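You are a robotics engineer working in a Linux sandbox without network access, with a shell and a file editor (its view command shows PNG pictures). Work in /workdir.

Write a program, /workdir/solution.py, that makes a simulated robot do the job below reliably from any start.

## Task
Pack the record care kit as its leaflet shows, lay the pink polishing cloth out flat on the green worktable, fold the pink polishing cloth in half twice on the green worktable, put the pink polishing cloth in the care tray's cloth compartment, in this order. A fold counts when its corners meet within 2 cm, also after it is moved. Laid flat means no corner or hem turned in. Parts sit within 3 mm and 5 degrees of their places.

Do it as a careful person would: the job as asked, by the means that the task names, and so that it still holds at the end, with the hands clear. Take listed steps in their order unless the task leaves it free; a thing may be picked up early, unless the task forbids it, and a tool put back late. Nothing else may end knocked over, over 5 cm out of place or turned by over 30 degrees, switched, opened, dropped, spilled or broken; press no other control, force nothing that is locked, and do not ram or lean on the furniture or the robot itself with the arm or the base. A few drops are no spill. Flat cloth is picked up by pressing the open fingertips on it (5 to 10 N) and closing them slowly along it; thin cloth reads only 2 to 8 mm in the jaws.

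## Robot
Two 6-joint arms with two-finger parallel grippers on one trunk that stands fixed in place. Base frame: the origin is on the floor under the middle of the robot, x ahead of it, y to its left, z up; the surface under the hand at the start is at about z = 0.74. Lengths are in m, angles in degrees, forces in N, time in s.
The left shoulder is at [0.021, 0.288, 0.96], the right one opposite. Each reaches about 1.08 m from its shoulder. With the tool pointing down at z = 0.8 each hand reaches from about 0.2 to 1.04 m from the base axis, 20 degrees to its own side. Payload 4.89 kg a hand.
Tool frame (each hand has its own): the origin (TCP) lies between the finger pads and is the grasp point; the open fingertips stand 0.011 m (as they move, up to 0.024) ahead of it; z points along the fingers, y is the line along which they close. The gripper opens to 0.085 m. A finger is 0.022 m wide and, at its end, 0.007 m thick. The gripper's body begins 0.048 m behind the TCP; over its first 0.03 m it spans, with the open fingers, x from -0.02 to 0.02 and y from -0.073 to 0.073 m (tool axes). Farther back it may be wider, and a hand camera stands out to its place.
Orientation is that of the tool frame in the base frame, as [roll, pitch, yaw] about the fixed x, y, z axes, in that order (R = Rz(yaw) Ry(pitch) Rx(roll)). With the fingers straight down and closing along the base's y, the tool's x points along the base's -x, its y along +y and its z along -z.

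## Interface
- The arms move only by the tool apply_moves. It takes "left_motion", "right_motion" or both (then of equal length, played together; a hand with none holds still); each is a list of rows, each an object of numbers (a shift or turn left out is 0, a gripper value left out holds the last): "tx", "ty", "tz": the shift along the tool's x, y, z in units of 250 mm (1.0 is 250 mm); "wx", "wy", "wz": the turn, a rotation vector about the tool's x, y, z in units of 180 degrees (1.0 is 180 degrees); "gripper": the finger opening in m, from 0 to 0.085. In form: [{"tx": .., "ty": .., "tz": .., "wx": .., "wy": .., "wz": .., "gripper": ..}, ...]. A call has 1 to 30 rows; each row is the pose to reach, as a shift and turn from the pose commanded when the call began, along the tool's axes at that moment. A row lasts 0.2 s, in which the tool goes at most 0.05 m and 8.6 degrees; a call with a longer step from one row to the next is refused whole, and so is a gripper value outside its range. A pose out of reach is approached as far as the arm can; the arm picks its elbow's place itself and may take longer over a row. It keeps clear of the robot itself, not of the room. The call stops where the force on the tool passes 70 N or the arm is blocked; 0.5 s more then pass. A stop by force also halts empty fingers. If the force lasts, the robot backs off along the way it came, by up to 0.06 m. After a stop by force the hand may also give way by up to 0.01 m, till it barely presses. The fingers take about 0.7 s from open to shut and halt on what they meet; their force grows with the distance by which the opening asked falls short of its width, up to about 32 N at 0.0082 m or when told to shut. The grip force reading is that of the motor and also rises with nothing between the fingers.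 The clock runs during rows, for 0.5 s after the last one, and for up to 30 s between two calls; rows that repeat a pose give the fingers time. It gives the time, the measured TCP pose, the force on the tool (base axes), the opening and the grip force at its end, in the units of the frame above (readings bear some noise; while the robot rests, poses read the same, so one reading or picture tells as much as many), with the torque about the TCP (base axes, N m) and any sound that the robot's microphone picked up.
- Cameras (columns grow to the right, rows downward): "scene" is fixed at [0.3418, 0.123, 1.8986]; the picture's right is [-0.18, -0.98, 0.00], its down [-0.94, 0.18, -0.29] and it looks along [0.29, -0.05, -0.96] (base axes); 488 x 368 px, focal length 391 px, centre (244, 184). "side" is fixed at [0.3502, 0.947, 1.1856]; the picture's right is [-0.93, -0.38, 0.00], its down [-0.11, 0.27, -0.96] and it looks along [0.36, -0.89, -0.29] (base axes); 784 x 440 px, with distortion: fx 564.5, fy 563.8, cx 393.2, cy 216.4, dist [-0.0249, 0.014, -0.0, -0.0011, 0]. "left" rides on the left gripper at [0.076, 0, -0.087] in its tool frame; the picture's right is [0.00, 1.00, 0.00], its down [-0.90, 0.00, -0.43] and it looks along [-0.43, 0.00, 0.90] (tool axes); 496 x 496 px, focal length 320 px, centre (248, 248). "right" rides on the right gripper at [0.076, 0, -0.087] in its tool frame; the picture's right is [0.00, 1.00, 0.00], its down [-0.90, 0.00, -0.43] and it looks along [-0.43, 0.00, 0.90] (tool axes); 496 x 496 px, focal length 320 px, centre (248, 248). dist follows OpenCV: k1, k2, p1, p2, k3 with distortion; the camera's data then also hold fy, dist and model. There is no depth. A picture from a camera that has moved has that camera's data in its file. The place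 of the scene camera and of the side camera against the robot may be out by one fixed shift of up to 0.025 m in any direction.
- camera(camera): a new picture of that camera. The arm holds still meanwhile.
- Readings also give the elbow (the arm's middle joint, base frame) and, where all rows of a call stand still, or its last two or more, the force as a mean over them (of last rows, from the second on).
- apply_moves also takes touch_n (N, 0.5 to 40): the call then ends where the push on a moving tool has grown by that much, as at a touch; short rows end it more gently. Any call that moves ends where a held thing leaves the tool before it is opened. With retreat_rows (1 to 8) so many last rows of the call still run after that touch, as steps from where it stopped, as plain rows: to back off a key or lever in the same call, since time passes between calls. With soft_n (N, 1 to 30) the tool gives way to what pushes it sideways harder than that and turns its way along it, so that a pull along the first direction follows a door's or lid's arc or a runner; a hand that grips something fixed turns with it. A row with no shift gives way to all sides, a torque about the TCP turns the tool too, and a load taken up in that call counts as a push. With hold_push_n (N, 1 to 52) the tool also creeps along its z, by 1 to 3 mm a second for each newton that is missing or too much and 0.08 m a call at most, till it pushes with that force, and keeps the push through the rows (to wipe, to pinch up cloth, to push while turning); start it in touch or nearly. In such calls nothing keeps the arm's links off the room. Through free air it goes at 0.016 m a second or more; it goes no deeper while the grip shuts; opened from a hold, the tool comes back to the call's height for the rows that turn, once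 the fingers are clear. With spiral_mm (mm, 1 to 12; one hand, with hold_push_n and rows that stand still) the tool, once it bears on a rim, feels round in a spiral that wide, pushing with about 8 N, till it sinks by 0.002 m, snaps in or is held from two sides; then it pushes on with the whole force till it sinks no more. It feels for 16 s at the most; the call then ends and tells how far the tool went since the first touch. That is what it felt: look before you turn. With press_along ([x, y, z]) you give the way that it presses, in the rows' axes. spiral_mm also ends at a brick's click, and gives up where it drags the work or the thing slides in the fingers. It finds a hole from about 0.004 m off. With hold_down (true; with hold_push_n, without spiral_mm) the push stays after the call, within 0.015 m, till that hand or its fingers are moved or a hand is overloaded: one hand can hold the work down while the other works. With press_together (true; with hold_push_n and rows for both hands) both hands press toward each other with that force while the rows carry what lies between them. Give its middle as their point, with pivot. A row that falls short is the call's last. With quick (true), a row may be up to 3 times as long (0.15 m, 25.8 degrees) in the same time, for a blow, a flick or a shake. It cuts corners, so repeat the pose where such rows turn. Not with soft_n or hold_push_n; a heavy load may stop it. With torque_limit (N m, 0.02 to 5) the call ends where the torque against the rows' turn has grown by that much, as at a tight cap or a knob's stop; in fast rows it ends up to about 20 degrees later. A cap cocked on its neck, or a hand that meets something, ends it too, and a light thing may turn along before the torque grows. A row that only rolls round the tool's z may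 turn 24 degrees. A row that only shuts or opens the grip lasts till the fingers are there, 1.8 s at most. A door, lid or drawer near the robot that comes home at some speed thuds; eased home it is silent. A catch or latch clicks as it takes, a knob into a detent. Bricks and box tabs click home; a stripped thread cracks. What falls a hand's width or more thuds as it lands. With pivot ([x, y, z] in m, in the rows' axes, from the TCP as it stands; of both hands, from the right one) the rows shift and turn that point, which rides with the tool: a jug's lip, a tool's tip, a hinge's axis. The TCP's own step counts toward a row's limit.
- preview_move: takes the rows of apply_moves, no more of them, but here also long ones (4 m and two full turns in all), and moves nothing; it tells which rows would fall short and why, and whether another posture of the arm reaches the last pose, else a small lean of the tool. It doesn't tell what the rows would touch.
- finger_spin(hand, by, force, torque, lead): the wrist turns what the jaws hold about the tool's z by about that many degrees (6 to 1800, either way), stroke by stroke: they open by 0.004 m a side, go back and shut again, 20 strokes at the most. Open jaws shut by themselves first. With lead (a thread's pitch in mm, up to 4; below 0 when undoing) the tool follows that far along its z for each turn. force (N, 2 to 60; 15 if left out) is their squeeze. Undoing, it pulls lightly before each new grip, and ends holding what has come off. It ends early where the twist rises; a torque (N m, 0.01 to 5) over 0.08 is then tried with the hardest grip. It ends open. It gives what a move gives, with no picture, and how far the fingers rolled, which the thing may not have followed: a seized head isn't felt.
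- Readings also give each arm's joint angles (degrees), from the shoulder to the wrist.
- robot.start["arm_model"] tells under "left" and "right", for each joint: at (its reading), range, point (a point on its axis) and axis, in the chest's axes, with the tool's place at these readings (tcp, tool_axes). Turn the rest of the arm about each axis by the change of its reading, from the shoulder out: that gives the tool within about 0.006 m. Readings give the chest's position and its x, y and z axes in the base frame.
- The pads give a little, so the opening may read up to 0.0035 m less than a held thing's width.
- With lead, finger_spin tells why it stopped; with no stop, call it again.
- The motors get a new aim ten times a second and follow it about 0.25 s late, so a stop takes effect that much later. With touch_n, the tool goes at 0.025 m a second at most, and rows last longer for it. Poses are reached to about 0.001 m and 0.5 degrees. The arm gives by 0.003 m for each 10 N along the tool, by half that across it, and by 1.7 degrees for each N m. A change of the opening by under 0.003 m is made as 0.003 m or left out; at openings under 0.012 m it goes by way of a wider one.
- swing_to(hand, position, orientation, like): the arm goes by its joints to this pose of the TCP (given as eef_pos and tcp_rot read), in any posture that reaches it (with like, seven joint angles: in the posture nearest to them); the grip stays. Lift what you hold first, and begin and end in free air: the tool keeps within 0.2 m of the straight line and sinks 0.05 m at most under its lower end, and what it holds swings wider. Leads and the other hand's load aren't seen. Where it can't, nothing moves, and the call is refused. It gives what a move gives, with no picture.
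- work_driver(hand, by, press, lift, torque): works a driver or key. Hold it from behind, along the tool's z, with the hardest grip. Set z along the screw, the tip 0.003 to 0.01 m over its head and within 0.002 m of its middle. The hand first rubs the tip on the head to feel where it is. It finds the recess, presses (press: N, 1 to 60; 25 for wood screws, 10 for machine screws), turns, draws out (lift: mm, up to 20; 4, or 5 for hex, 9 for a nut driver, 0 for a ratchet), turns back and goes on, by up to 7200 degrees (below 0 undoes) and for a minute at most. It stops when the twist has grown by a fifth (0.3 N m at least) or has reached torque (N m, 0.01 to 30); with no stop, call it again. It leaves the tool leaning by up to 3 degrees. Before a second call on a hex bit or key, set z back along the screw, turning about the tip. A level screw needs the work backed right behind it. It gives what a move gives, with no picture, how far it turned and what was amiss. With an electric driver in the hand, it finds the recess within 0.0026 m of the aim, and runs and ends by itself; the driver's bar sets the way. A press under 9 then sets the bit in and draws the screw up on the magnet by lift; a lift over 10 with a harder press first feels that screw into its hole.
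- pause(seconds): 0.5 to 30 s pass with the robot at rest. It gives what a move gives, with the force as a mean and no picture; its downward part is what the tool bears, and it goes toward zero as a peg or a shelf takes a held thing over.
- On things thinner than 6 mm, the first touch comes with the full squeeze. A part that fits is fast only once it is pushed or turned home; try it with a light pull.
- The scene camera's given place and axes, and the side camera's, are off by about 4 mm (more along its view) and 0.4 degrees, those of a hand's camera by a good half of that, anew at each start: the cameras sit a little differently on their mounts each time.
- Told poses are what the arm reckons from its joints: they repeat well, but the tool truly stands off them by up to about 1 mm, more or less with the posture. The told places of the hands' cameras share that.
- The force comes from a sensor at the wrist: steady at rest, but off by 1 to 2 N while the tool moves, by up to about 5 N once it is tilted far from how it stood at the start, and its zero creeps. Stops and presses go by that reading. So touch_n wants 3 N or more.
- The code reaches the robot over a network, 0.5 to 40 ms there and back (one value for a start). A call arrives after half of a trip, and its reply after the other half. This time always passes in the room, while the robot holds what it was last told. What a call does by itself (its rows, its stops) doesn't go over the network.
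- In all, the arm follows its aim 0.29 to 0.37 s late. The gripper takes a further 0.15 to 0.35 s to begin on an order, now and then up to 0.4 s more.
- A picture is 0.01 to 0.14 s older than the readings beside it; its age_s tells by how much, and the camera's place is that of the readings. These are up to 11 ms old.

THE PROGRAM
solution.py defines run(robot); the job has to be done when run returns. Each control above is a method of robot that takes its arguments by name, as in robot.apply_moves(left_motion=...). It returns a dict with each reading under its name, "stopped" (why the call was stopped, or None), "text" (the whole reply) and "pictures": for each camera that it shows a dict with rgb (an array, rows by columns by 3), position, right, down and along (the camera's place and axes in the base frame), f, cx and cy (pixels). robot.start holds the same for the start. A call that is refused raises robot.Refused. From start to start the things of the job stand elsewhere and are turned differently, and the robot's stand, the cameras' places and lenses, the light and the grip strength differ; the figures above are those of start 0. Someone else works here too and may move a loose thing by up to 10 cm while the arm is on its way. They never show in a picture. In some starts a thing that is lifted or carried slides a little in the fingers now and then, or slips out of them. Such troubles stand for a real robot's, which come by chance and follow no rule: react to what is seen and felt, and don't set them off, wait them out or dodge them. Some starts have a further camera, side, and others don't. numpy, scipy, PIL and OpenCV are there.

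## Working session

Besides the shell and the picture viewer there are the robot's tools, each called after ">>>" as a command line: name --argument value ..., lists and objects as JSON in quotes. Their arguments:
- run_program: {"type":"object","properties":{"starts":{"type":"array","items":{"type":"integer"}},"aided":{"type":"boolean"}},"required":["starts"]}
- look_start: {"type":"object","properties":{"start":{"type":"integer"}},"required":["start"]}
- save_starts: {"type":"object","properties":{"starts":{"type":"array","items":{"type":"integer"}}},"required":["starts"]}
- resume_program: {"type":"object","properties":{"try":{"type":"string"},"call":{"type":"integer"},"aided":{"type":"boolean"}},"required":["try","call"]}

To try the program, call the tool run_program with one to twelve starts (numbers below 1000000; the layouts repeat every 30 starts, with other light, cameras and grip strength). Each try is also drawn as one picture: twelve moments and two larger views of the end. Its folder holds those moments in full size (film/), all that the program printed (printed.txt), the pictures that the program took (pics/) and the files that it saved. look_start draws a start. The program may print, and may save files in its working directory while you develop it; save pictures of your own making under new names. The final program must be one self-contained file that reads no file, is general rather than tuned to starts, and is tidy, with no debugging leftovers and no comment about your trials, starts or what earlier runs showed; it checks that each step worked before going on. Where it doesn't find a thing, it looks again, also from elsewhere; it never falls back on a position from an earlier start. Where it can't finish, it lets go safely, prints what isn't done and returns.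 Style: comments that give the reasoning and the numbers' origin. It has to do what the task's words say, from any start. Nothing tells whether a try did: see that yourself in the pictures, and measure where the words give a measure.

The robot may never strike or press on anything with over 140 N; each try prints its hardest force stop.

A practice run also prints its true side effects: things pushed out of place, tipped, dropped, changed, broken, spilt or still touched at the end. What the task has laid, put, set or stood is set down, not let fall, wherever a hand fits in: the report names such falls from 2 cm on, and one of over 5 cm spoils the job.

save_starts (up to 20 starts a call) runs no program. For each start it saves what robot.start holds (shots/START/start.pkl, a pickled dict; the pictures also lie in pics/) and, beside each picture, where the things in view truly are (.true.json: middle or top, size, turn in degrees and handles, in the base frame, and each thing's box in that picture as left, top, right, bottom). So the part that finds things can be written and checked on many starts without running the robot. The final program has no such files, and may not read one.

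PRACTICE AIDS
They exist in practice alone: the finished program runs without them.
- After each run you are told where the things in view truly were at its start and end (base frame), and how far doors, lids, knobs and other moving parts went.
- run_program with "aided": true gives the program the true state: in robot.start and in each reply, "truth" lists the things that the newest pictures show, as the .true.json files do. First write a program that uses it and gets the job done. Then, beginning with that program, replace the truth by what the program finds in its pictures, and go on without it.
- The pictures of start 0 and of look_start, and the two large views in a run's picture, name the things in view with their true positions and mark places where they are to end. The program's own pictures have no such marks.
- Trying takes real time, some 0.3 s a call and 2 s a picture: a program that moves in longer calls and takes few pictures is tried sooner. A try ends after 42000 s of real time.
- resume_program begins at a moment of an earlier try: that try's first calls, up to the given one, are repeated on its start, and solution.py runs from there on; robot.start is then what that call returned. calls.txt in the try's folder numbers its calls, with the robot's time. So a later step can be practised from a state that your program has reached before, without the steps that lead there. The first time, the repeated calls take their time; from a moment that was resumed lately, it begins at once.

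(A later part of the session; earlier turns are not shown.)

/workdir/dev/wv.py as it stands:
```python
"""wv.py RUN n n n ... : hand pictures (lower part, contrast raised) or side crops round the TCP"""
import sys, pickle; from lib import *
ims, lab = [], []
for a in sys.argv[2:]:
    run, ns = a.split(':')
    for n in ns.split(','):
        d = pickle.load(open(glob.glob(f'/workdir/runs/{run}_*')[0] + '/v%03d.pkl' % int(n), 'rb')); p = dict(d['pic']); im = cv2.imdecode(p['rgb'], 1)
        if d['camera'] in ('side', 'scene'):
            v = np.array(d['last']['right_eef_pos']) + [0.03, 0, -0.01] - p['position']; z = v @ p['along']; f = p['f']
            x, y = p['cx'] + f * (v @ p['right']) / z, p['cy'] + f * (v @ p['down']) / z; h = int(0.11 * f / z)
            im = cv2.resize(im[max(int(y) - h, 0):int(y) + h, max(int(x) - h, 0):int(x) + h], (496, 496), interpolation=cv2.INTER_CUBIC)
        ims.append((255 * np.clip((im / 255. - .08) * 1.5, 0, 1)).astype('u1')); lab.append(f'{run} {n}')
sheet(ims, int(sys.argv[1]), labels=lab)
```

```bash
cd /workdir; ls; head -c 600 solution.py; echo; cat dev/w0.py; cat dev/w1.py; cat src/68_stow.py
```

```text
__pycache__
dev
log.txt
pics
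runs
shots
solution.py
src
src_v034
src_v035
src_v037
src_v040
src_v046
src_v049
src_v054
src_v055
src_v056
src_v057
src_v058
src_v059
src_v060
src_v070
src_v071
src_v072
src_v075
start0
t1.py
t2.py
"""Pack the record care kit, lay the polishing cloth flat, fold it twice and stow it.

Lengths are in metres and angles in degrees; poses are 4 x 4 matrices in the base frame.
"""
import collections
import copy
import functools
import itertools

import cv2
import numpy as np
from scipy import ndimage
from scipy.spatial.transform import Rotation

HANDS = ("left", "right")
OTHER = {"left": "right", "right": "left"}
UP = np.array([0.0, 0.0, 1.0])


class GiveUp(Exception):
    """A step cannot be finished; the message says what is left undone."""


# ----------------------------------------------

import types
def stowing(body):
    def run(robot):
        try:
            r = Spy(robot); SPY.append(r); r.camera('scene')
            bench = Bench(r); t = TRUTH['record care tray']; bench.tray = pose([*t['centre'][:2], 0], spin(UP, t['yaw'])); bench.packed = list(KIT)
            f = Stower(bench); f.bare = np.ones(f.plan.shape, bool); f.far_x = 2; f.spot = np.array([.58, .2])
            out = unit(f.arms.aim['right'][:2, 1]); out = out * np.sign(-out[0])
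            S = truth('start').copy(); log('R pose', f.arms.aim['right'][:3, 3], 'out', out, f.arms.force('right'), 'corners z', (1000 * (S[:, 2] - TABLE_Z)).round(1), 'in', (1000 * (S[:, :2] - f.tip('right')[:2]) @ -out).round(), 'lat', (1000 * (S[:, :2] - f.tip('right')[:2]) @ left_of(-out)).round())
            def check(tag, *cams):
                for c in cams or ['scene']: r.camera(c)
                if cams: r.camera('scene')
                C = truth(tag); log('R', tag, 'moved in', (1000 * (C - S)[:, :2] @ -out).round(), 'lat', (1000 * (C - S)[:, :2] @ left_of(-out)).round(), 'err %.0f' % (1000 * max(dist(a, b) for a in C for b in C)),
                    'gap %.1f tipz %.1f' % (1000 * f.arms.gap('right'), 1000 * (tip_of(f.arms.pose('right'))[2] - TABLE_Z)), f.arms.force('right'), 'top %.0f' % (1000 * (TRUTH['pink polishing cloth']['top_z'] - TABLE_Z)))
            f.check = check
            edge = apply(f.arms.aim['right'], [0, 0, fingertip(0.04)])[:2] + 0.006 * out
            cloth = types.SimpleNamespace(axis=lambda near: out, edge=lambda o: edge, middle=edge - 0.067 * out)
            body(r, f, out, cloth); log('DONE')
        except GiveUp as e: log('GIVEUP', e)
        except Exception:
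            import traceback; log('CRASH', traceback.format_exc())
    return run
def carry_on(f, cloth):
    f.take = lambda **k: True
    old = f.arms.robot.apply_moves
    class R:
        def apply_moves(s, **k):
            rep = old(**k); f.arms.reply = rep; f.check('drag', 'right'); return rep
    f.arms.robot = R(); f.stow(cloth)
def rows(f, out, gaps, shifts, zs=None, **opt):
    """gaps (mm or None) and inward shifts (mm) per row"""
    a = f.arms.aim['right']; zs = zs or [0] * len(gaps)
    f.arms.play({'right': [shifted(a, level(-out * s / 1000, z / 1000)) for s, z in zip(shifts, zs)]}, {'right': [None if g is None else g / 1000 for g in gaps]}, **opt)
def nip(f, edge, out, bite, opening=0.027, lean=5, force=8, lead=0.0):
    yaw = bearing(out) + 90
    pinch = pinch_at(edge + (opening / 2 - bite) * out, yaw, opening, lean * out, TABLE_Z)
    f.arms.travel(grip={'right': opening}, right=shifted(pinch.frame, 0.04 * UP)); f.set_down(right=pinch); f.press(['right'], force)
    g = 1000 * f.arms.gap('right'); G = list(np.linspace(g, 13, 4)[1:]); S = [(g - x) / 2 + lead for x in G] + [(g - 5) / 2 + lead]
    rows(f, out, G + [0] + [None] * 3, [0.5] + S + S[-1:] * 2, sprung=True)
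    log('R nip bite %.0f' % (1000 * bite), f.arms.reply['stopped'], 'gap %.1f tipz %.1f' % (1000 * f.arms.gap('right'), 1000 * (tip_of(f.arms.pose('right'))[2] - TABLE_Z)), f.arms.force('right'))
    f.lift(['right'], 0.010)
def put_back(f, out):
    p, yaw = f.tip('right')[:2], f.yaw('right')
    f.arms.move(step=0.02, settle=1, right=[with_tip(level(p + 0.015 * out, TABLE_Z + 0.04), yaw), with_tip(level(p + 0.03 * out, TABLE_Z + 0.006), yaw)])
    f.arms.play({'right': [shifted(f.arms.aim['right'], level(run * out)) for run in (0, 0.004, 0.008, 0.012, 0.012)]}, {'right': [0.016, 0.023, 0.030, None, None]})
    f.arms.move(right=backed_off(f.arms.aim['right'], 0.05))
def sight(f, near):
    f.arms.travel(grip={'right': WIDE_OPEN}, right=overlook(near, 0.34, 0))
    p = SPY[0].camera('right')['pictures']['right']; o = Outline.find(View(p, opening=0.085), TABLE_Z + 0.004); out = o.axis(-AHEAD)
    return o.edge(out), out, o
def held_pose(P, out, gap, lean):
    R = tool(np.zeros(3), bearing(out) + 90, lean * out)[:3, :3]; s = np.sign(R[:2, 1] @ -out)
    inner, outer = (R @ [0, k * s * (gap / 2 + 0.0035), fingertip(gap)] for k in (1, -1))
    low = min(inner[2] - 0.0035, outer[2]) - 0.0035 * abs(np.sin(np.radians(lean)))
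    return pose([*(P - inner[:2]), TABLE_Z - low], R)
def nip2(f, edge, out, bite, marks, force=17):
    """marks: (gap mm, lean) per row"""
    P = edge - (bite + 0.0035) * out; M = [(g / 1000, l) for g, l in marks]; first = held_pose(P, out, *M[0])
    f.arms.travel(grip={'right': M[0][0]}, right=shifted(first, 0.04 * UP)); f.set_down(right=Pinch(shifted(first, -0.002 * UP), M[0][0])); f.press(['right'], force)
    off = f.arms.aim['right'][:3, 3] - first[:3, 3]; F0 = f.arms.force('right')
    T = [shifted(held_pose(P, out, g, l), off) for g, l in M]; G = [g if g > 0.012 else 0.0 for g, l in M[1:]]
    for k in range(3):
        if k: T, G = T[-2:], G[-1:]
        f.arms.play({'right': T + T[-1:] * 2}, {'right': G + [None] * 3}, sprung=True)
        if not f.arms.reply['stopped']: break
        log('R stopped', f.arms.reply['stopped'][:40], f.arms.gap('right'))
        if f.arms.gap('right') < 0.008: break
    log('R nip', 'gap %.1f tipz %.1f' % (1000 * f.arms.gap('right'), 1000 * (tip_of(f.arms.pose('right'))[2] - TABLE_Z)), F0, f.arms.force('right'))
    f.lift(['right'], 0.010)
def plain(opening, lean=5): return [(g, lean) for g in np.linspace(opening, 13, round((opening - 13) / 4.5) + 1)] + [(5, lean)]
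SCOOP = [(37, 5), (32, 5), (27, 5), (23, 4), (23, -3), (23, -10), (19.5, -17), (16, -20), (13, -17), (5, -10), (5, -3)]
def variant_nip(f, name, o, off):
    out = o.axis(-AHEAD); edge = o.edge(out) + off; hem = -left_of(out)
    if name == 'hem': nip2(f, edge + 0.022 * hem, out, 0.024, plain(37))
    if name == 'mid': nip2(f, edge, out, 0.022, plain(35))
    if name == 'big': nip2(f, edge, out, 0.038, plain(50, 4))
    if name == 'scoop': nip2(f, edge, out, 0.026, SCOOP, 14)
    if name == 'corner':
        out = unit(out - hem); Q = o.quad(); nip2(f, Q[(Q @ out).argmax()] + off, out, 0.028, plain(40), 12)
    return out
def corners_now(tag, f, S):
    SPY[0].camera('scene'); C = truth(tag).copy(); top = ORD[0]; u = AXS[0]
    rel = lambda X: X[top, :2] - np.delete(X, top, 0)[:, :2].mean(0)
    d = 1000 * (rel(C) - rel(S)); log('R', tag, 'top moved in %.0f lat %.0f' % (d @ u, d @ left_of(u)), 'err %.0f' % (1000 * max(dist(a, b) for a in C for b in C)), 'in', (1000 * (C - C[top])[:, :2] @ u).round(), 'lat', (1000 * (C - C[top])[:, :2] @ left_of(u)).round(), 'gap %.1f' % (1000 * f.arms.gap('right')), 'top %.0f' % (1000 * (TRUTH['pink polishing cloth']['top_z'] - TABLE_Z)), 'real %.0f' % (_time.time() - SPY[0].t0))
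    return C
ORD = [0]; AXS = [AHEAD]
def series(f, names, o, off):
    SPY[0].camera('scene'); S = truth('s').copy(); ORD[0] = S[:, 2].argmax()
    for name in names:
        AXS[0] = o.axis(AHEAD); out = variant_nip(f, name, o, off); SPY[0].camera('right'); corners_now(name + ' closed', f, S)
        if f.holds('right'): put_back(f, out)
        else: f.lift(['right'], 0.05)
        o = sight(f, o.middle + 0.03 * out)[2]; S = corners_now(name + ' free', f, S); log('R spans', (1000 * o.spans()).round())
def body(r, f, out, cloth):
    edge = cloth.edge(out); f.lift(['right'], 0.06)
    seen, _, o = sight(f, cloth.middle)
    series(f, ['hem', 'scoop', 'big', 'corner'], o, edge - seen)
run = stowing(body)
# ------------------------------------------------------------------------------------------------
# Stowing the cloth
# ------------------------------------------------------------------------------------------------

EDGE_PINCH = (0.006, 0.040)             # depth and opening; a bigger bite draws the top layer off the others
STOW_REACH = 0.043                      # the held place ends this far beyond the compartment's middle
RUN_UP = 0.17                           # from this far before that middle the cloth is drawn straight in
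# The fingertips' way from the compartment's middle, and their height.
OVER_THE_RIM = ((-0.15, TRAY_TOP + 0.022), (-0.10, TRAY_TOP + 0.029), (-0.03, TRAY_TOP + 0.022),
                (0.015, TRAY_TOP), (STOW_REACH, POCKET_FLOOR + 0.006))
FOLD_TRIES = 8


class Stower(Folder):
    """Draws the folded cloth into the tray."""

    @property
    def bay(self):
        return apply(self.bench.tray, [CLOTH_BAY[0], 0, 0])[:2]

    def find_tray(self):
        self.bench.track_tray([self.view_of(self.bench.tray[:2, 3], 0.36)])

    def way_in(self):
        """Points on the table that the cloth is drawn past, and the way along which it then enters the tray."""
        to_foam = unit(self.bench.tray[:2, 3] - self.bay)
        if to_foam @ LEFT < 0:
            return [self.bay - RUN_UP * to_foam], to_foam
        # The compartment is at the tray's other end. The cloth goes along behind the tray, and a little
        # too far, since what trails cuts the corner.
        way = left_of(to_foam)
        return [self.bay - (RUN_UP + 0.02) * way + ahead * to_foam for ahead in (0.46, -0.24)], way

    def plan_stowing(self, edge, out, way):
        """A hand that can take the cloth at this edge and end in the compartment, its pinch and its yaw."""
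        turn, end = wrap(bearing(way) - bearing(out)), self.bay + STOW_REACH * way
        for hand in ("right", "left"):
            for yaw in self.yaws_for(hand, edge, bearing(out) + 90, end, turn):
                # The hand leans so that one finger stands on the table and the other on the four layers.
                pinches = self.pinches(hand, yaw, [(edge - EDGE_PINCH[0] * out, EDGE_PINCH[1])], 5 * out)
                released = with_tip(level(end + 0.012 * way, POCKET_FLOOR + 0.006), yaw + turn)
                if pinches and self.is_clear(hand, released, 0.030):
                    return hand, pinches, yaw
        raise GiveUp("no hand gets from the folded cloth to its compartment")

    def stow(self, cloth):
        """Take the folded cloth by its second fold, which wraps all its layers, and draw it over the rim.

        Its loose corners stay on the ground, one on the other; hanging free they would part.
        """
        out = cloth.axis(-AHEAD)
        points, way = self.way_in()
        hand, pinches, yaw = self.plan_stowing(cloth.edge(out), out, way)
        if self.take(drift=-out, **{hand: pinches}):
            held = self.tip(hand)[:2]
            legs = list(zip([held] + points, points))
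            turns = [np.clip(wrap(bearing(goal - start) - bearing(out)), -60, 120) for start, goal in legs]
            # It is first turned on the spot, so that it is never pushed.
            radius = dist(held, cloth.middle)
            path = [self.reaching(hand, level(held + radius * (toward(bearing(out) + turn) - out), TABLE_Z + 0.02),
                                  yaw + turn) for turn in np.linspace(0, turns[0], 5)[1:]]
            legs[0] = tip_of(path[-1])[:2], points[0]
            path += [self.reaching(hand, level(start + share * (goal - start), TABLE_Z + 0.035), yaw + turn)
                     for (start, goal), turn in zip(legs, turns) for share in (0.3, 0.7)]
            yaw += wrap(bearing(way) - bearing(out))
            path += [self.reaching(hand, level(self.bay + run * way, z), yaw) for run, z in OVER_THE_RIM]
            if (self.arms.move(step=0.022, **{hand: path[:-3]})
                    and self.arms.move(step=0.018, settle=1, **{hand: path[-3:]})):
                # The hand moves on as it opens, so that the rear finger doesn't push the upper layer back.
                self.arms.play({hand: [shifted(self.arms.aim[hand], level(run * way))
                                       for run in (0, 0.004, 0.008, 0.012, 0.012)]},
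                               {hand: [0.016, 0.023, 0.030, None, None]})
                self.place = self.bay
        self.let_go(hand)

    def put_away(self, cloth, slack):
        """Stow the folded cloth, and tell whether it then lies in its compartment, still folded."""
        for _ in range(3):
            self.find_tray()
            self.stow(cloth)
            cloth = self.see((0.30, 0.40), POCKET_FLOOR + 0.004)
            if self.ground_at(cloth.middle) > TABLE_Z:
                break
            cloth = self.see((0.34, 0.42), TABLE_Z + 0.004)
            if not lies_folded(cloth, CLOTH_SIDE / 2, 0.015 + slack):
                return False
        self.find_tray()
        points = apply(inverse(self.bench.tray), np.insert(cloth.points, 2, 0, axis=1)) - [CLOTH_BAY[0], 0, 0]
        # Laying it down leaves a wave or two in it, so its outline is less even than on the table.
        excess = cloth.spans() - CLOTH_SIDE / 2
        return outside(CLOTH_BAY[1], points).max() < 0.002 and excess.min() > -0.020 and excess.max() < 0.016 + slack

    def finish(self):
        """Lay flat, fold and stow; whatever goes amiss on the way, the cloth is laid flat again."""
        self.survey()
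        for attempt in range(FOLD_TRIES):
            # Handling stretches the cloth and leaves creases in it, so later tries are allowed a little more.
            slack = 0.0005 * attempt
            cloth = self.fold(self.lay_flat(), slack)
            if cloth and self.put_away(cloth, slack):
                return
        raise GiveUp("the cloth does not lie neatly folded in its compartment")
```

>>> resume_program --try "076_start1021" --call 251 --aided true

```text
start 1021: the program ran to its end; ended at 429 s after 66 calls; force stops 0; side effects: none; picture: runs/081_start1021/film.png
truly, at the start (base frame, m): record care tray middle [0.677, -0.2, 0.761], turned -90.0 degrees; blue cleaner bottle middle [0.556, 0.121, 0.788], turned 67.0 degrees; orange cleaner bottle middle [0.53, -0.385, 0.776], turned -93.0 degrees; yellow stylus brush middle [0.53, -0.082, 0.774], turned -90.0 degrees; silver record weight middle [0.446, -0.027, 0.768], turned 152.0 degrees; black stylus scale middle [0.465, -0.365, 0.76], turned -84.0 degrees; walnut record brush middle [0.461, -0.23, 0.765], turned -104.0 degrees; green bubble level middle [0.478, -0.118, 0.76], turned -64.0 degrees; brass spindle adapter middle [0.53, -0.31, 0.765], turned -88.0 degrees; red stylus box middle [0.53, -0.148, 0.762], turned -85.0 degrees; purple stylus gel pot middle [0.533, -0.232, 0.762], turned -95.0 degrees; pink polishing cloth middle [0.75, 0.341, 0.758], its own corners [[0.761, 0.466, 0.76], [0.75, 0.364, 0.741], [0.83, 0.269, 0.741], [0.659, 0.336, 0.741]], 32% lying open; green worktable top [0.72, -0.18, 0.74], turned -90.0 degrees; care tray's cloth compartment top [0.677, -0.079, 0.755], turned -90.0 degrees; beige work board middle [0.605, -0.2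, 0.744], turned -90.0 degrees
truly, at the end (base frame, m): record care tray middle [0.677, -0.2, 0.761], turned -90.0 degrees; blue cleaner bottle middle [0.735, -0.254, 0.802], turned 85.0 degrees; orange cleaner bottle middle [0.735, -0.317, 0.782], turned -107.0 degrees; yellow stylus brush middle [0.734, -0.375, 0.78], turned -136.0 degrees; silver record weight middle [0.675, -0.264, 0.774], turned 153.0 degrees; black stylus scale middle [0.677, -0.36, 0.766], turned -90.0 degrees; walnut record brush middle [0.615, -0.287, 0.771], turned 90.0 degrees; green bubble level middle [0.614, -0.379, 0.766], turned -154.0 degrees; brass spindle adapter middle [0.735, -0.195, 0.771], turned 4.0 degrees; red stylus box middle [0.675, -0.193, 0.768], turned 180.0 degrees; purple stylus gel pot middle [0.617, -0.194, 0.768], turned 12.0 degrees; pink polishing cloth middle [0.481, 0.163, 0.744], its own corners [[0.527, 0.235, 0.747], [0.554, 0.209, 0.745], [0.553, 0.212, 0.741], [0.54, 0.217, 0.741]], 29% lying open; green worktable top [0.72, -0.18, 0.74], turned -90.0 degrees; care tray's cloth compartment top [0.677, -0.079, 0.755], turned -90.0 degrees; beige work board middle [0.605, -0.2, 0.744], turned -90.0 degrees
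```

```bash
cd /workdir; cat dev/W.sh; grep '^R' runs/081_start1021/printed.txt; ls runs/081_start1021/pics
```

```text
#!/bin/bash
r=$(ls -d /workdir/runs/* | tail -1); date; echo $r; grep "^R\|apply\|CRASH\|Error\|File" $r/log.txt | cut -c1-${1:-230}
290_scene.json
290_scene.png
293_right.json
293_right.png
294_scene.json
294_scene.png
302_right.json
302_right.png
303_scene.json
303_scene.png
308_right.json
308_right.png
309_scene.json
309_scene.png
317_right.json
317_right.png
318_scene.json
318_scene.png
323_right.json
323_right.png
324_scene.json
324_scene.png
333_right.json
333_right.png
334_scene.json
334_scene.png
339_right.json
339_right.png
340_scene.json
340_scene.png
348_right.json
348_right.png
349_scene.json
349_scene.png
354_right.json
354_right.png
355_scene.json
355_scene.png
```

```bash
cd /workdir; dev/W.sh 300; cd dev; python wv.py 4 081:293,302,308,317,323,333,339,348,354
```

```text
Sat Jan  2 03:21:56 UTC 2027
/workdir/runs/081_start1021
R pose [0.4936 0.1733 0.7678] out [-0.9759 -0.2181] [ 0.4 -0.3  0.1] corners z [8. 4. 2. 1.] in [124. 128. 131. 118.] lat [64. 55. 57. 61.]
 [2] apply 3  real 4/5 t 355.4  ('r', [0.4935, 0.1733, 0.8275], [175.0, 0.0, 102.6], [0.7, -0.3, -0.5], 0.0401)
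 [3] apply 6 {'quick': True} real 3/8 t 357.3  ('r', [0.601, 0.1865, 0.9802], [179.9, -11.9, 179.9], [-0.6, -1.5, 0.2], 0.0852)
 [6] apply 6 {'quick': True} real 3/12 t 359.3  ('r', [0.4883, 0.1947, 0.8045], [174.9, -0.2, 102.1], [0.5, -0.7, 0.0], 0.0377)
 [7] apply 3  real 2/14 t 360.5  ('r', [0.4884, 0.1945, 0.7928], [174.8, 0.2, 102.2], [0.2, 0.0, 0.4], 0.0377)
 [8] apply 4  real 4/18 t 361.9  ('r', [0.4883, 0.1948, 0.7658], [175.1, -0.1, 102.2], [0.7, -0.6, 0.5], 0.0377)
 [9] apply 3  real 6/24 t 363.2  ('r', [0.4885, 0.1949, 0.7647], [175.2, -0.1, 102.2], [-0.8, -2.4, 10.8], 0.0377)
 [10] apply 3  real 7/31 t 364.4  ('r', [0.4886, 0.1949, 0.7646], [175.3, -0.1, 102.2], [-1.3, -3.3, 15.0], 0.0379)
 [11] apply 9  real 19/50 t 366.8  ('r', [0.504, 0.1991, 0.7663], [174.7, 0.1, 102.2], [-1.6, -2.4, 12.3], 0.0019)
R nip gap 1.9 tipz 2.4 [-1.3 -3.3 15. ] [-1.6 -2.4 12.3]
 [12] apply 2  real 7/56 t 367.9  ('r', [0.5043, 0.1993, 0.7767], [174.8, 0.1, 102.2], [0.4, -0.3, -0.5], 0.0019)
R hem closed top moved in -10 lat 13 err 27 in [ 0. 15. 17.  5.] lat [  0. -23. -20. -15.] gap 1.9 top 25 real 58
 [15] apply 5  real 12/70 t 369.6  ('r', [0.4771, 0.193, 0.7703], [179.9, 0.0, 102.3], [0.7, -0.3, 0.6], 0.0019)
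 [16] apply 5  real 11/81 t 371.6  ('r', [0.4655, 0.1905, 0.7697], [179.8, 0.0, 102.3], [0.9, -0.4, 0.2], 0.03)
 [17] apply 2  real 4/85 t 372.6  ('r', [0.4652, 0.1904, 0.8196], [179.8, 0.0, 102.3], [0.2, -0.5, -0.4], 0.03)
 [18] apply 6 {'quick': True} real 2/87 t 374.5  ('r', [0.5742, 0.1826, 0.9795], [-179.9, -12.2, -180.0], [-0.1, -1.5, -0.3], 0.0852)
R hem free top moved in -11 lat 12 err 27 in [ 0. 16. 18.  5.] lat [  0. -22. -18. -14.] gap 85.2 top 23 real 88
R spans [142. 142.]
 [21] apply 6 {'quick': True} real 2/90 t 376.4  ('r', [0.4736, 0.1721, 0.8047], [174.9, -0.2, 106.0], [0.8, -0.5, -0.3], 0.0367)
 [22] apply 3  real 1/92 t 377.6  ('r', [0.4737, 0.1721, 0.7926], [174.9, -0.2, 106.0], [0.5, -0.1, -0.1], 0.0367)
 [23] apply 4  real 5/97 t 379.1  ('r', [0.4739, 0.1722, 0.7663], [175.1, 0.5, 106.0], [0.9, -0.5, 1.3], 0.0367)
 [24] apply 3  real 7/104 t 380.3  ('r', [0.4739, 0.1722, 0.7649], [175.2, 0.4, 106.1], [0.0, -2.3, 8.2], 0.0367)
 [25] apply 3  real 7/111 t 381.5  ('r', [0.4736, 0.172, 0.7648], [175.2, 0.2, 106.1], [0.0, -2.3, 12.1], 0.0372)
 [26] apply 13  real 24/134 t 384.8  ('r', [0.4922, 0.1774, 0.769], [-176.8, -0.1, 106.0], [-2.1, -2.7, 14.6], 0.0053)
R nip gap 5.3 tipz 5.0 [ 0.  -2.3 12.1] [-2.1 -2.7 14.6]
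 [27] apply 2  real 9/143 t 386.4  ('r', [0.4917, 0.1772, 0.7783], [-176.7, 0.0, 105.9], [0.5, -0.7, -0.5], 0.0019)
R scoop closed top moved in 2 lat -0 err 25 in [ 0. 13. 14.  1.] lat [  0. -21. -20. -15.] gap 1.9 top 28 real 145
 [30] apply 5  real 11/155 t 388.1  ('r', [0.4621, 0.1692, 0.7717], [179.8, -0.1, 105.9], [1.7, -0.9, 4.0], 0.0019)
 [31] apply 5  real 12/167 t 390.6  ('r', [0.4506, 0.1649, 0.7698], [179.8, -0.1, 105.8], [0.9, -0.3, 0.1], 0.03)
 [32] apply 2  real 2/169 t 391.6  ('r', [0.4501, 0.1647, 0.8198], [179.9, -0.1, 105.8], [0.5, -0.9, -0.3], 0.03)
 [33] apply 5 {'quick': True} real 2/171 t 393.4  ('r', [0.5514, 0.1894, 0.9789], [180.0, -12.4, 179.9], [-0.1, -1.1, -0.4], 0.0852)
R scoop free top moved in -0 lat 0 err 27 in [ 0. 16. 16.  4.] lat [  0. -22. -19. -16.] gap 85.2 top 24 real 172
R spans [139. 142.]
 [36] apply 6 {'quick': True} real 2/174 t 395.3  ('r', [0.4622, 0.1754, 0.8023], [176.1, 0.1, 104.5], [0.9, -0.3, 0.1], 0.0504)
 [37] apply 3  real 1/175 t 396.6  ('r', [0.4619, 0.1761, 0.791], [176.1, 0.1, 104.6], [0.4, -0.1, 0.2], 0.0504)
 [38] apply 4  real 3/178 t 398.0  ('r', [0.462, 0.1765, 0.7642], [175.8, 0.0, 104.6], [0.8, -0.1, -0.2], 0.0504)
 [39] apply 3  real 6/184 t 399.2  ('r', [0.4624, 0.1764, 0.7627], [176.2, -0.1, 104.6], [-0.9, -2.8, 12.1], 0.0509)
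 [40] apply 3  real 8/192 t 400.4  ('r', [0.4623, 0.1764, 0.7625], [176.3, -0.1, 104.6], [-1.4, -4.1, 14.9], 0.0511)
 [41] apply 3  real 8/201 t 401.7  ('r', [0.4622, 0.1764, 0.7624], [176.3, -0.1, 104.6], [-1.6, -4.1, 16.9], 0.0516)
 [42] apply 12  real 30/231 t 404.7  ('r', [0.4836, 0.1833, 0.7666], [175.8, -0.1, 104.8], [-3.8, -2.4, 16.5], 0.0043)
R nip gap 4.3 tipz 2.7 [-1.6 -4.1 16.9] [-3.8 -2.4 16.5]
 [43] apply 2  real 9/240 t 405.7  ('r', [0.4842, 0.1838, 0.7765], [175.8, -0.1, 104.8], [0.2, -0.4, -0.4], 0.0036)
R big closed top moved in 1 lat 5 err 32 in [ 0. 16. 16.  3.] lat [  0. -28. -25. -18.] gap 3.6 top 39 real 242
 [46] apply 5  real 12/255 t 407.4  ('r', [0.4566, 0.1764, 0.7713], [179.6, 0.0, 104.8], [1.4, -0.6, 2.7], 0.0036)
 [47] apply 5  real 12/267 t 409.5  ('r', [0.4453, 0.1734, 0.77], [180.0, 0.2, 104.8], [1.0, -0.9, -0.4], 0.03)
 [48] apply 2  real 4/271 t 410.5  ('r', [0.4451, 0.1733, 0.8201], [180.0, 0.2, 104.8], [0.5, -0.3, -0.2], 0.03)
 [49] apply 6 {'quick': True} real 2/273 t 412.4  ('r', [0.5328, 0.1886, 0.9783], [179.8, -11.8, 179.9], [-0.2, -0.9, -0.2], 0.0852)
R big free top moved in -3 lat 10 err 38 in [ 0. 20. 19.  6.] lat [  0. -32. -30. -23.] gap 85.2 top 39 real 274
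R spans [143. 147.]
 [52] apply 4 {'quick': True} real 2/275 t 413.9  ('r', [0.4446, 0.1311, 0.8047], [174.9, -0.2, 141.8], [0.6, -0.5, -0.1], 0.0403)
 [53] apply 3  real 2/278 t 415.1  ('r', [0.4447, 0.1327, 0.7927], [175.0, -0.2, 141.9], [0.5, -0.2, 0.4], 0.0403)
 [54] apply 4  real 5/283 t 416.6  ('r', [0.4452, 0.1316, 0.7657], [175.0, -0.2, 141.9], [0.8, -0.8, 0.4], 0.0403)
 [55] apply 3  real 7/291 t 417.8  ('r', [0.4454, 0.1316, 0.7645], [175.1, -0.1, 141.9], [0.0, -1.0, 6.1], 0.0403)
 [56] apply 3  real 8/298 t 419.0  ('r', [0.4455, 0.1318, 0.7644], [175.2, -0.1, 141.9], [-0.9, -1.7, 10.9], 0.0408)
 [57] apply 10  real 21/319 t 421.6  ('r', [0.4554, 0.1454, 0.7666], [175.0, 0.0, 141.9], [-1.5, -3.4, 10.9], 0.0048)
R nip gap 4.8 tipz 2.7 [-0.9 -1.7 10.9] [-1.5 -3.4 10.9]
 [58] apply 2  real 8/327 t 422.7  ('r', [0.4555, 0.1454, 0.7765], [175.2, -0.1, 141.9], [0.4, -0.2, -0.7], 0.0043)
R corner closed top moved in 1 lat -1 err 36 in [ 0. 23. 22.  9.] lat [  0. -28. -26. -20.] gap 4.3 top 33 real 329
 [61] apply 5  real 12/341 t 424.4  ('r', [0.4383, 0.1236, 0.7706], [179.8, 0.3, 141.9], [0.7, -0.3, 2.1], 0.0048)
 [62] apply 5  real 12/353 t 426.4  ('r', [0.4307, 0.1145, 0.7697], [-179.8, 0.2, 141.9], [0.9, -0.4, 0.2], 0.0295)
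 [63] apply 2  real 3/356 t 427.4  ('r', [0.4301, 0.114, 0.8203], [-179.8, 0.2, 141.9], [0.2, -0.9, -0.3], 0.0295)
 [64] apply 4 {'quick': True} real 1/357 t 428.9  ('r', [0.5216, 0.166, 0.9791], [179.8, -11.8, -179.8], [-0.5, -1.5, -0.3], 0.0852)
R corner free top moved in -0 lat -1 err 38 in [ 0. 24. 23. 11.] lat [  0. -29. -26. -19.] gap 85.2 top 25 real 359
R spans [142. 143.]Traceback (most recent call last):
  File "/workdir/dev/wv.py", line 7, in <module>
    d = pickle.load(open(glob.glob(f'/workdir/runs/{run}_*')[0] + '/v%03d.pkl' % int(n), 'rb')); p = dict(d['pic']); im = cv2.imdecode(p['rgb'], 1)
                    ~~~~^^^^^^^^^^^^^^^^^^^^^^^^^^^^^^^^^^^^^^^^^^^^^^^^^^^^^^^^^^^^^^^^^^^^^^
FileNotFoundError: [Errno 2] No such file or directory: '/workdir/runs/081_start1021/v293.pkl'
```

```bash
cd /workdir/runs/081_start1021/pics; python -c "
import cv2, numpy as np
ims=[cv2.imread(f'{n}_right.png') for n in (293,302,308,317,323,333,339,348,354)]
ims=[cv2.resize(i,(400,400)) for i in ims]
cv2.imwrite('/tmp/m.png', np.vstack([np.hstack(ims[k:k+3]) for k in (0,3,6)]))
"; cat /workdir/src/62_hands.py
```

```text
# ------------------------------------------------------------------------------------------------
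# Handling cloth
# ------------------------------------------------------------------------------------------------

AHEAD, LEFT = np.eye(2)
SIDES = {"left": LEFT, "right": -LEFT}
ASIDE = {"left": tool([0.42, 0.62, 1.02]), "right": tool([0.45, -0.30, 1.02])}
LIGHT_PRESS = 7.0                   # the middle of what the job's notes give for a pinch
FIRM_PRESS = 17.0
CLOSING_STEP = 0.012
GIVE = 0.00038                      # per newton: the arm's 0.3 mm, and a little for pads and cloth

# A way to take the cloth: the tool's pose with its fingertips on the ground, and the opening it starts from.
Pinch = collections.namedtuple("Pinch", "frame opening")


def level(vector, z=0.0):
    return np.array([*vector[:2], z])


def tip_of(frame):
    return apply(frame, [0, 0, fingertip(0.0)])


def with_tip(point, yaw=0.0, lean=(0.0, 0.0)):
    """Like tool(), but with the shut fingertips at the point."""
    frame = tool(np.zeros(3), yaw, lean)
    return shifted(frame, point - tip_of(frame))


def pinch_at(point, yaw, opening, lean, ground):
    rotation = tool(np.zeros(3), yaw, lean)[:3, :3]
    rise = abs(rotation[2, :2]) @ [0.011, opening / 2 + 0.007]
    return Pinch(pose(level(point, ground + rise) - rotation[:, 2] * fingertip(opening), rotation), opening)


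def closing(gaps):
    """The openings to ask for, to pass through these gaps; one under 12 mm would go by way of a wider one."""
    return list(gaps[1:] * (gaps[1:] > 0.012))


def trailing(length, drag, low=0.006):
    """Marks for laying down a cloth that hangs that far, and dragging it on by that much.

    A cloth dragged over the ground sags so that it spans about 1 - height^2 of its length. On that
    parabola it stays taut: its lower edge trails instead of being tucked under, and it doesn't arch.
    """
    return [(low + (length - low) * height, (length + drag - 0.012) * (1 - height ** 2))
            for height in np.linspace(1, 0, 11)] + [(low, length + drag)]


class ClothHands:
    """Looks at the cloth, takes it, lays it and lets it go."""

    def __init__(self, bench):
        self.bench, self.arms = bench, bench.arms
        self.plan = Plan((0.15, -0.30), (1.15, 0.80), 0.005)
        self.bare = None            # the cells of the plan where nothing but the cloth lies on the table
        self.far_x = None           # where the shelf begins
        self.spot = None            # the middle of the place where the cloth is laid out
        self.place = None           # where it was last seen or laid

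    def rise(self):
        # An arm that is folded up close to the trunk only comes free forward.
        for ahead in (0.0, 0.06):
            low = {hand: at_height(shifted(frame, level(ahead * AHEAD)), SAFE_Z)
                   for hand, frame in self.arms.aim.items() if frame[2, 3] < SAFE_Z - 0.005}
            if low:
                self.arms.move(**low)

    def aside(self, hand):
        """Out of the other hand's way and view. If that one bars the way, it goes first."""
        for mover in (hand, OTHER[hand], hand):
            if dist(self.arms.aim[hand][:3, 3], ASIDE[hand][:3, 3]) > 0.05:
                self.arms.travel(**{mover: ASIDE[mover]})

    def view_of(self, point, height, stances=(("right", 0), ("right", -115), ("left", 0), ("left", 90))):
        """A view from above by the first hand and yaw that reach; the right camera is the calibrated one."""
        for hand, yaw in stances:
            frame = overlook(point, height, yaw)
            if self.arms.stretch(hand, frame) < FULL_STRETCH:
                break
        self.rise()
        self.aside(OTHER[hand])
        self.arms.travel(grip={hand: WIDE_OPEN}, **{hand: frame})
        return self.bench.look(hand)

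    def survey(self):
        """Map the bare table left of the tray, and choose a spot with room that both hands reach."""
        bare = np.zeros(self.plan.shape, bool)
        for point in ((0.55, 0.10), (0.70, 0.25), (0.66, 0.46)):
            view = self.view_of(point, 0.46, [("left", 90)])
            image, seen = self.plan.straighten(view, np.maximum(view.odds("table"), pink_in(view)), TABLE_Z)
            bare |= seen & (image > 0.5)
            cloth = Outline.find(view)
            self.place = cloth.middle if cloth else self.place
        self.bare = ndimage.binary_opening(ndimage.binary_fill_holes(ndimage.binary_closing(bare, iterations=2)),
                                           iterations=3)
        if not self.bare.any():
            raise GiveUp("no bare table was found for the cloth")
        # The shelf overhangs the table's far edge by 50 mm.
        self.far_x = self.plan.points[self.bare][:, 0].max() - 0.06
        free = self.bare & (self.plan.points[..., 0] < self.far_x - 0.03)
        for part, frame in self.bench.places().items():
            # A hand's camera sticks out by 0.1 m, low enough to meet a bottle.
            free &= dist(self.plan.points, part.middle(frame)[:2]) > part.radius + 0.07 * (part.height > 0.05)
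        room = ndimage.distance_transform_cdt(np.pad(free, 1))[1:-1, 1:-1] * self.plan.cell
        # 50 mm all round the flat cloth is enough. Of such places the one toward the right arm is taken.
        merit = 10 * np.minimum(room, CLOTH_SIDE / 2 + 0.05) - dist(self.plan.points, [0.58, 0.0])
        self.spot = self.plan.place(np.unravel_index(merit.argmax(), merit.shape))

    def see(self, heights=(0.40, 0.44, 0.48), z=TABLE_Z + 0.002):
        """The cloth's whole outline. If it isn't where it was, the table is searched."""
        aims = [self.spot + shift for shift in ([0, 0], [0.15, 0.2], [-0.1, 0.2], [0, -0.3], [0, -0.6])]
        for aim in aims if self.place is None else [self.place] + aims:
            for height in heights:
                aim = np.array([np.clip(aim[0], 0.42, min(self.far_x - 0.12, 0.86)), aim[1]])
                cloth = Outline.find(self.view_of(aim, height), z)
                if cloth is None:
                    break
                aim = self.place = cloth.middle
                if cloth.real.all():
                    break
            if cloth is not None:
                return cloth
        raise GiveUp("the cloth was not found")

    def ground_at(self, point):
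        """The height of what lies under the cloth there."""
        if outside(TRAY_SIZE, apply(inverse(self.bench.tray), level(point))) < 0:
            return POCKET_FLOOR
        return TABLE_Z if self.plan.read(self.bare, point) > 0.5 else BOARD_Z

    def is_clear(self, hand, frame, opening):
        """Whether the arm reaches this pose, and the hand there is clear of all but the table and the cloth."""
        points = apply(frame, hand_points(opening)) + 0.005 * UP
        low = points[points[:, 2] < BOARD_Z, :2]
        return (self.arms.stretch(hand, frame) < FULL_STRETCH and dist(frame[:2, 3], self.arms.axis[hand]) > 0.29
                and all(self.plan.read(self.bare, point) > 0.5 for point in low[::5])
                and points[:, 0].max() < self.far_x and self.bench.clearance(points) > 0.003)

    def pinches(self, hand, yaw, ways, roll=(0.0, 0.0), ground=TABLE_Z):
        """A pinch for each (point, opening), leaning along the pads if reach or room ask for it; or None."""
        for lean in (0, 8, -8, 16, -16, 24, -24):
            pinches = [pinch_at(point, yaw, opening, roll + lean * toward(yaw), ground) for point, opening in ways]
            if all(self.is_clear(hand, *pinch) for pinch in pinches):
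                return pinches
        return None

    def reaching(self, hand, point, yaw, lean=(0.0, 0.0)):
        """The pose with the fingertips at the point, leaning toward the arm's shoulder as far as its reach needs."""
        for angle in range(0, 42, 2):
            frame = with_tip(point, yaw, lean + angle * unit(self.arms.axis[hand] - point[:2]))
            if self.arms.stretch(hand, frame) < FULL_STRETCH - 0.01:
                break
        return frame

    def yaws_for(self, hand, point, yaw, goal, turn):
        """Those of the jaws' two like yaws from which the wrist can go on to the goal, turning that much."""
        slack, slack_later = self.arms.slack_yaw(hand, point), self.arms.slack_yaw(hand, goal)
        options = slack + wrap(yaw + np.array([0, 180]) - slack)
        return [option for option in options
                if max(abs(option - slack), abs(option + turn - slack_later)) < WRIST_RANGE - 10]

    def tip(self, hand):
        return tip_of(self.arms.aim[hand])

    def yaw(self, hand):
        return self.arms.split(hand, self.arms.aim[hand])[1]

    def lean(self, hand):
        return -left_of(np.degrees(self.arms.split(hand, self.arms.aim[hand])[0][:2]))

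    def holds(self, *hands):
        """Empty jaws shut to 0.4 mm or less; cloth keeps them 0.7 mm apart or more."""
        return all(0.0006 < self.arms.gap(hand) < 0.016 for hand in hands)

    def approach(self, **pinches):
        """Bring the hands over these pinches; a hand that has none makes way."""
        self.rise()
        if len(pinches) == 1:
            self.aside(OTHER[next(iter(pinches))])
        else:
            # A hand that is over the cloth makes way first, so that the two come in from their own sides.
            self.arms.travel(**{hand: shifted(pinches[hand].frame, level(0.08 * SIDES[hand], 0.16)) for hand in HANDS})
        return self.arms.travel(grip={hand: pinch.opening for hand, pinch in pinches.items()},
                                **{hand: shifted(pinch.frame, 0.10 * UP) for hand, pinch in pinches.items()})

    def set_down(self, **pinches):
        """Lower the open fingertips till they all but touch."""
        def above(hand, height):
            return shifted(pinches[hand].frame, height * UP)

        return (self.arms.move(grip={hand: pinch.opening for hand, pinch in pinches.items()}, settle=2,
                               **{hand: above(hand, 0.03) for hand in pinches})
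                and self.arms.play({hand: [above(hand, height) for height in (0.015, 0.006, 0.003, 0.003)]
                                    for hand in pinches}))

    def lift(self, hands, height):
        return self.arms.move(settle=1, **{hand: shifted(self.arms.pose(hand), height * UP) for hand in hands})

    def press(self, hands, force):
        """Bear down steadily, by aiming as much lower as the arm gives. hold_push_n hunts at such forces."""
        for _ in range(3):
            missing = {hand: force - self.arms.force(hand)[2] for hand in hands}
            if max(map(abs, missing.values())) > 2.0:
                self.arms.play({hand: [shifted(self.arms.aim[hand], -GIVE * missing[hand] * UP)] * 3
                                for hand in hands}, sprung=True)

    def close(self, hands, firmly=False, drift=(0.0, 0.0)):
        """Press with the open fingertips, and close them in steps.

        Pressed firmly, a lower layer is gathered as much as the upper one. With a drift, the hand follows
        the closing that way, so that the finger on that side stays where it is.
        """
        # Cloth that slides from under a finger ends the call, so it is taken up again where it stopped.
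        for _ in range(3):
            if firmly:
                self.press(hands, FIRM_PRESS)
            count = max(5, round(max(map(self.arms.gap, hands)) / CLOSING_STEP * (2 if any(drift) else 1)))
            tracks, steps = {}, {}
            for hand in hands:
                gaps = np.linspace(self.arms.gap(hand), 0, count + 1)
                steps[hand] = [None] * 3 + closing(gaps)
                tracks[hand] = [self.arms.aim[hand]] * (3 + count)
                if firmly or any(drift):
                    # The fingers begin a row later than the arm, and their tips advance as they close.
                    steps[hand] += [None] * 3
                    shifts = [level((gaps[0] - gap) / 2 * np.array(drift),
                                    firmly * 0.6 * (fingertip(gap) - fingertip(gaps[0])))
                              for gap in np.pad(np.maximum(gaps, 0.006), (3, 2), "edge")]
                    tracks[hand] = [shifted(self.arms.aim[hand], shift) for shift in shifts]
            self.arms.play(tracks, steps, **{"sprung": True} if firmly else {"hold_push_n": LIGHT_PRESS})
            if not self.arms.reply["stopped"]:
                break
        # Friction on the table may stall the fingers; they finish as the hand comes off it.
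        self.lift(hands, 0.010)

    def take(self, drift=(0.0, 0.0), **choices):
        """Each hand tries its list of pinches till it has cloth; tell whether all then have."""
        if not all(choices.values()) or not self.approach(**{hand: pinches[0] for hand, pinches in choices.items()}):
            return False
        for pinches in zip(*choices.values()):
            empty = {hand: pinch for hand, pinch in zip(choices, pinches) if not self.holds(hand)}
            if self.set_down(**empty):
                self.close(empty, drift=drift)
            if self.holds(*choices):
                return True
        return False

    def drape(self, hands, way, marks, lean=0.0, ground=TABLE_Z, **pace):
        """Lower what hangs from the hands while they move that way, so that it lies out behind them.

        The marks give the fingertips' height over the ground and the way they have gone by then.
        A hand that is lower than the other stays that much lower.
        """
        tracks, top = {}, max(self.tip(hand)[2] for hand in hands)
        for hand in hands:
            start, yaw = self.tip(hand) + (ground - top) * UP, self.yaw(hand)
            splay = left_of(way) * (self.lean(hand) @ left_of(way))
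            tracks[hand] = [self.reaching(hand, start + level(way * run, height), yaw, splay + lean * way)
                            for height, run in marks]
        return self.arms.move(**{"step": 0.035, **pace}, **tracks) and self.holds(*hands)

    def unpinch(self, hands, opening):
        """Open the fingers while they press, which draws the pinched pleat flat again."""
        openings = [None] * 3 + list(np.linspace(0.016, opening, 4))
        tracks = {hand: [backed_off(self.arms.aim[hand], fingertip(gap or 0.0) - fingertip(0.0)) for gap in openings]
                  for hand in hands}
        self.arms.play(tracks, {hand: openings for hand in hands}, hold_push_n=4.0)

    def let_go(self, *hands):
        """Open close over the ground, and draw the fingers out along their length."""
        for _ in range(4):
            heights = {hand: self.tip(hand)[2] - self.ground_at(self.tip(hand)[:2]) for hand in hands}
            high = {hand: shifted(self.arms.aim[hand], (0.015 - height) * UP)
                    for hand, height in heights.items() if height > 0.028 and self.holds(hand)}
            if high:
                self.arms.move(step=0.025, **high)
        self.arms.set_grip(**{hand: max(self.arms.gap(hand), 0.022) for hand in hands})
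        self.arms.move(step=0.025, **{hand: backed_off(self.arms.aim[hand], 0.05) for hand in hands})
```

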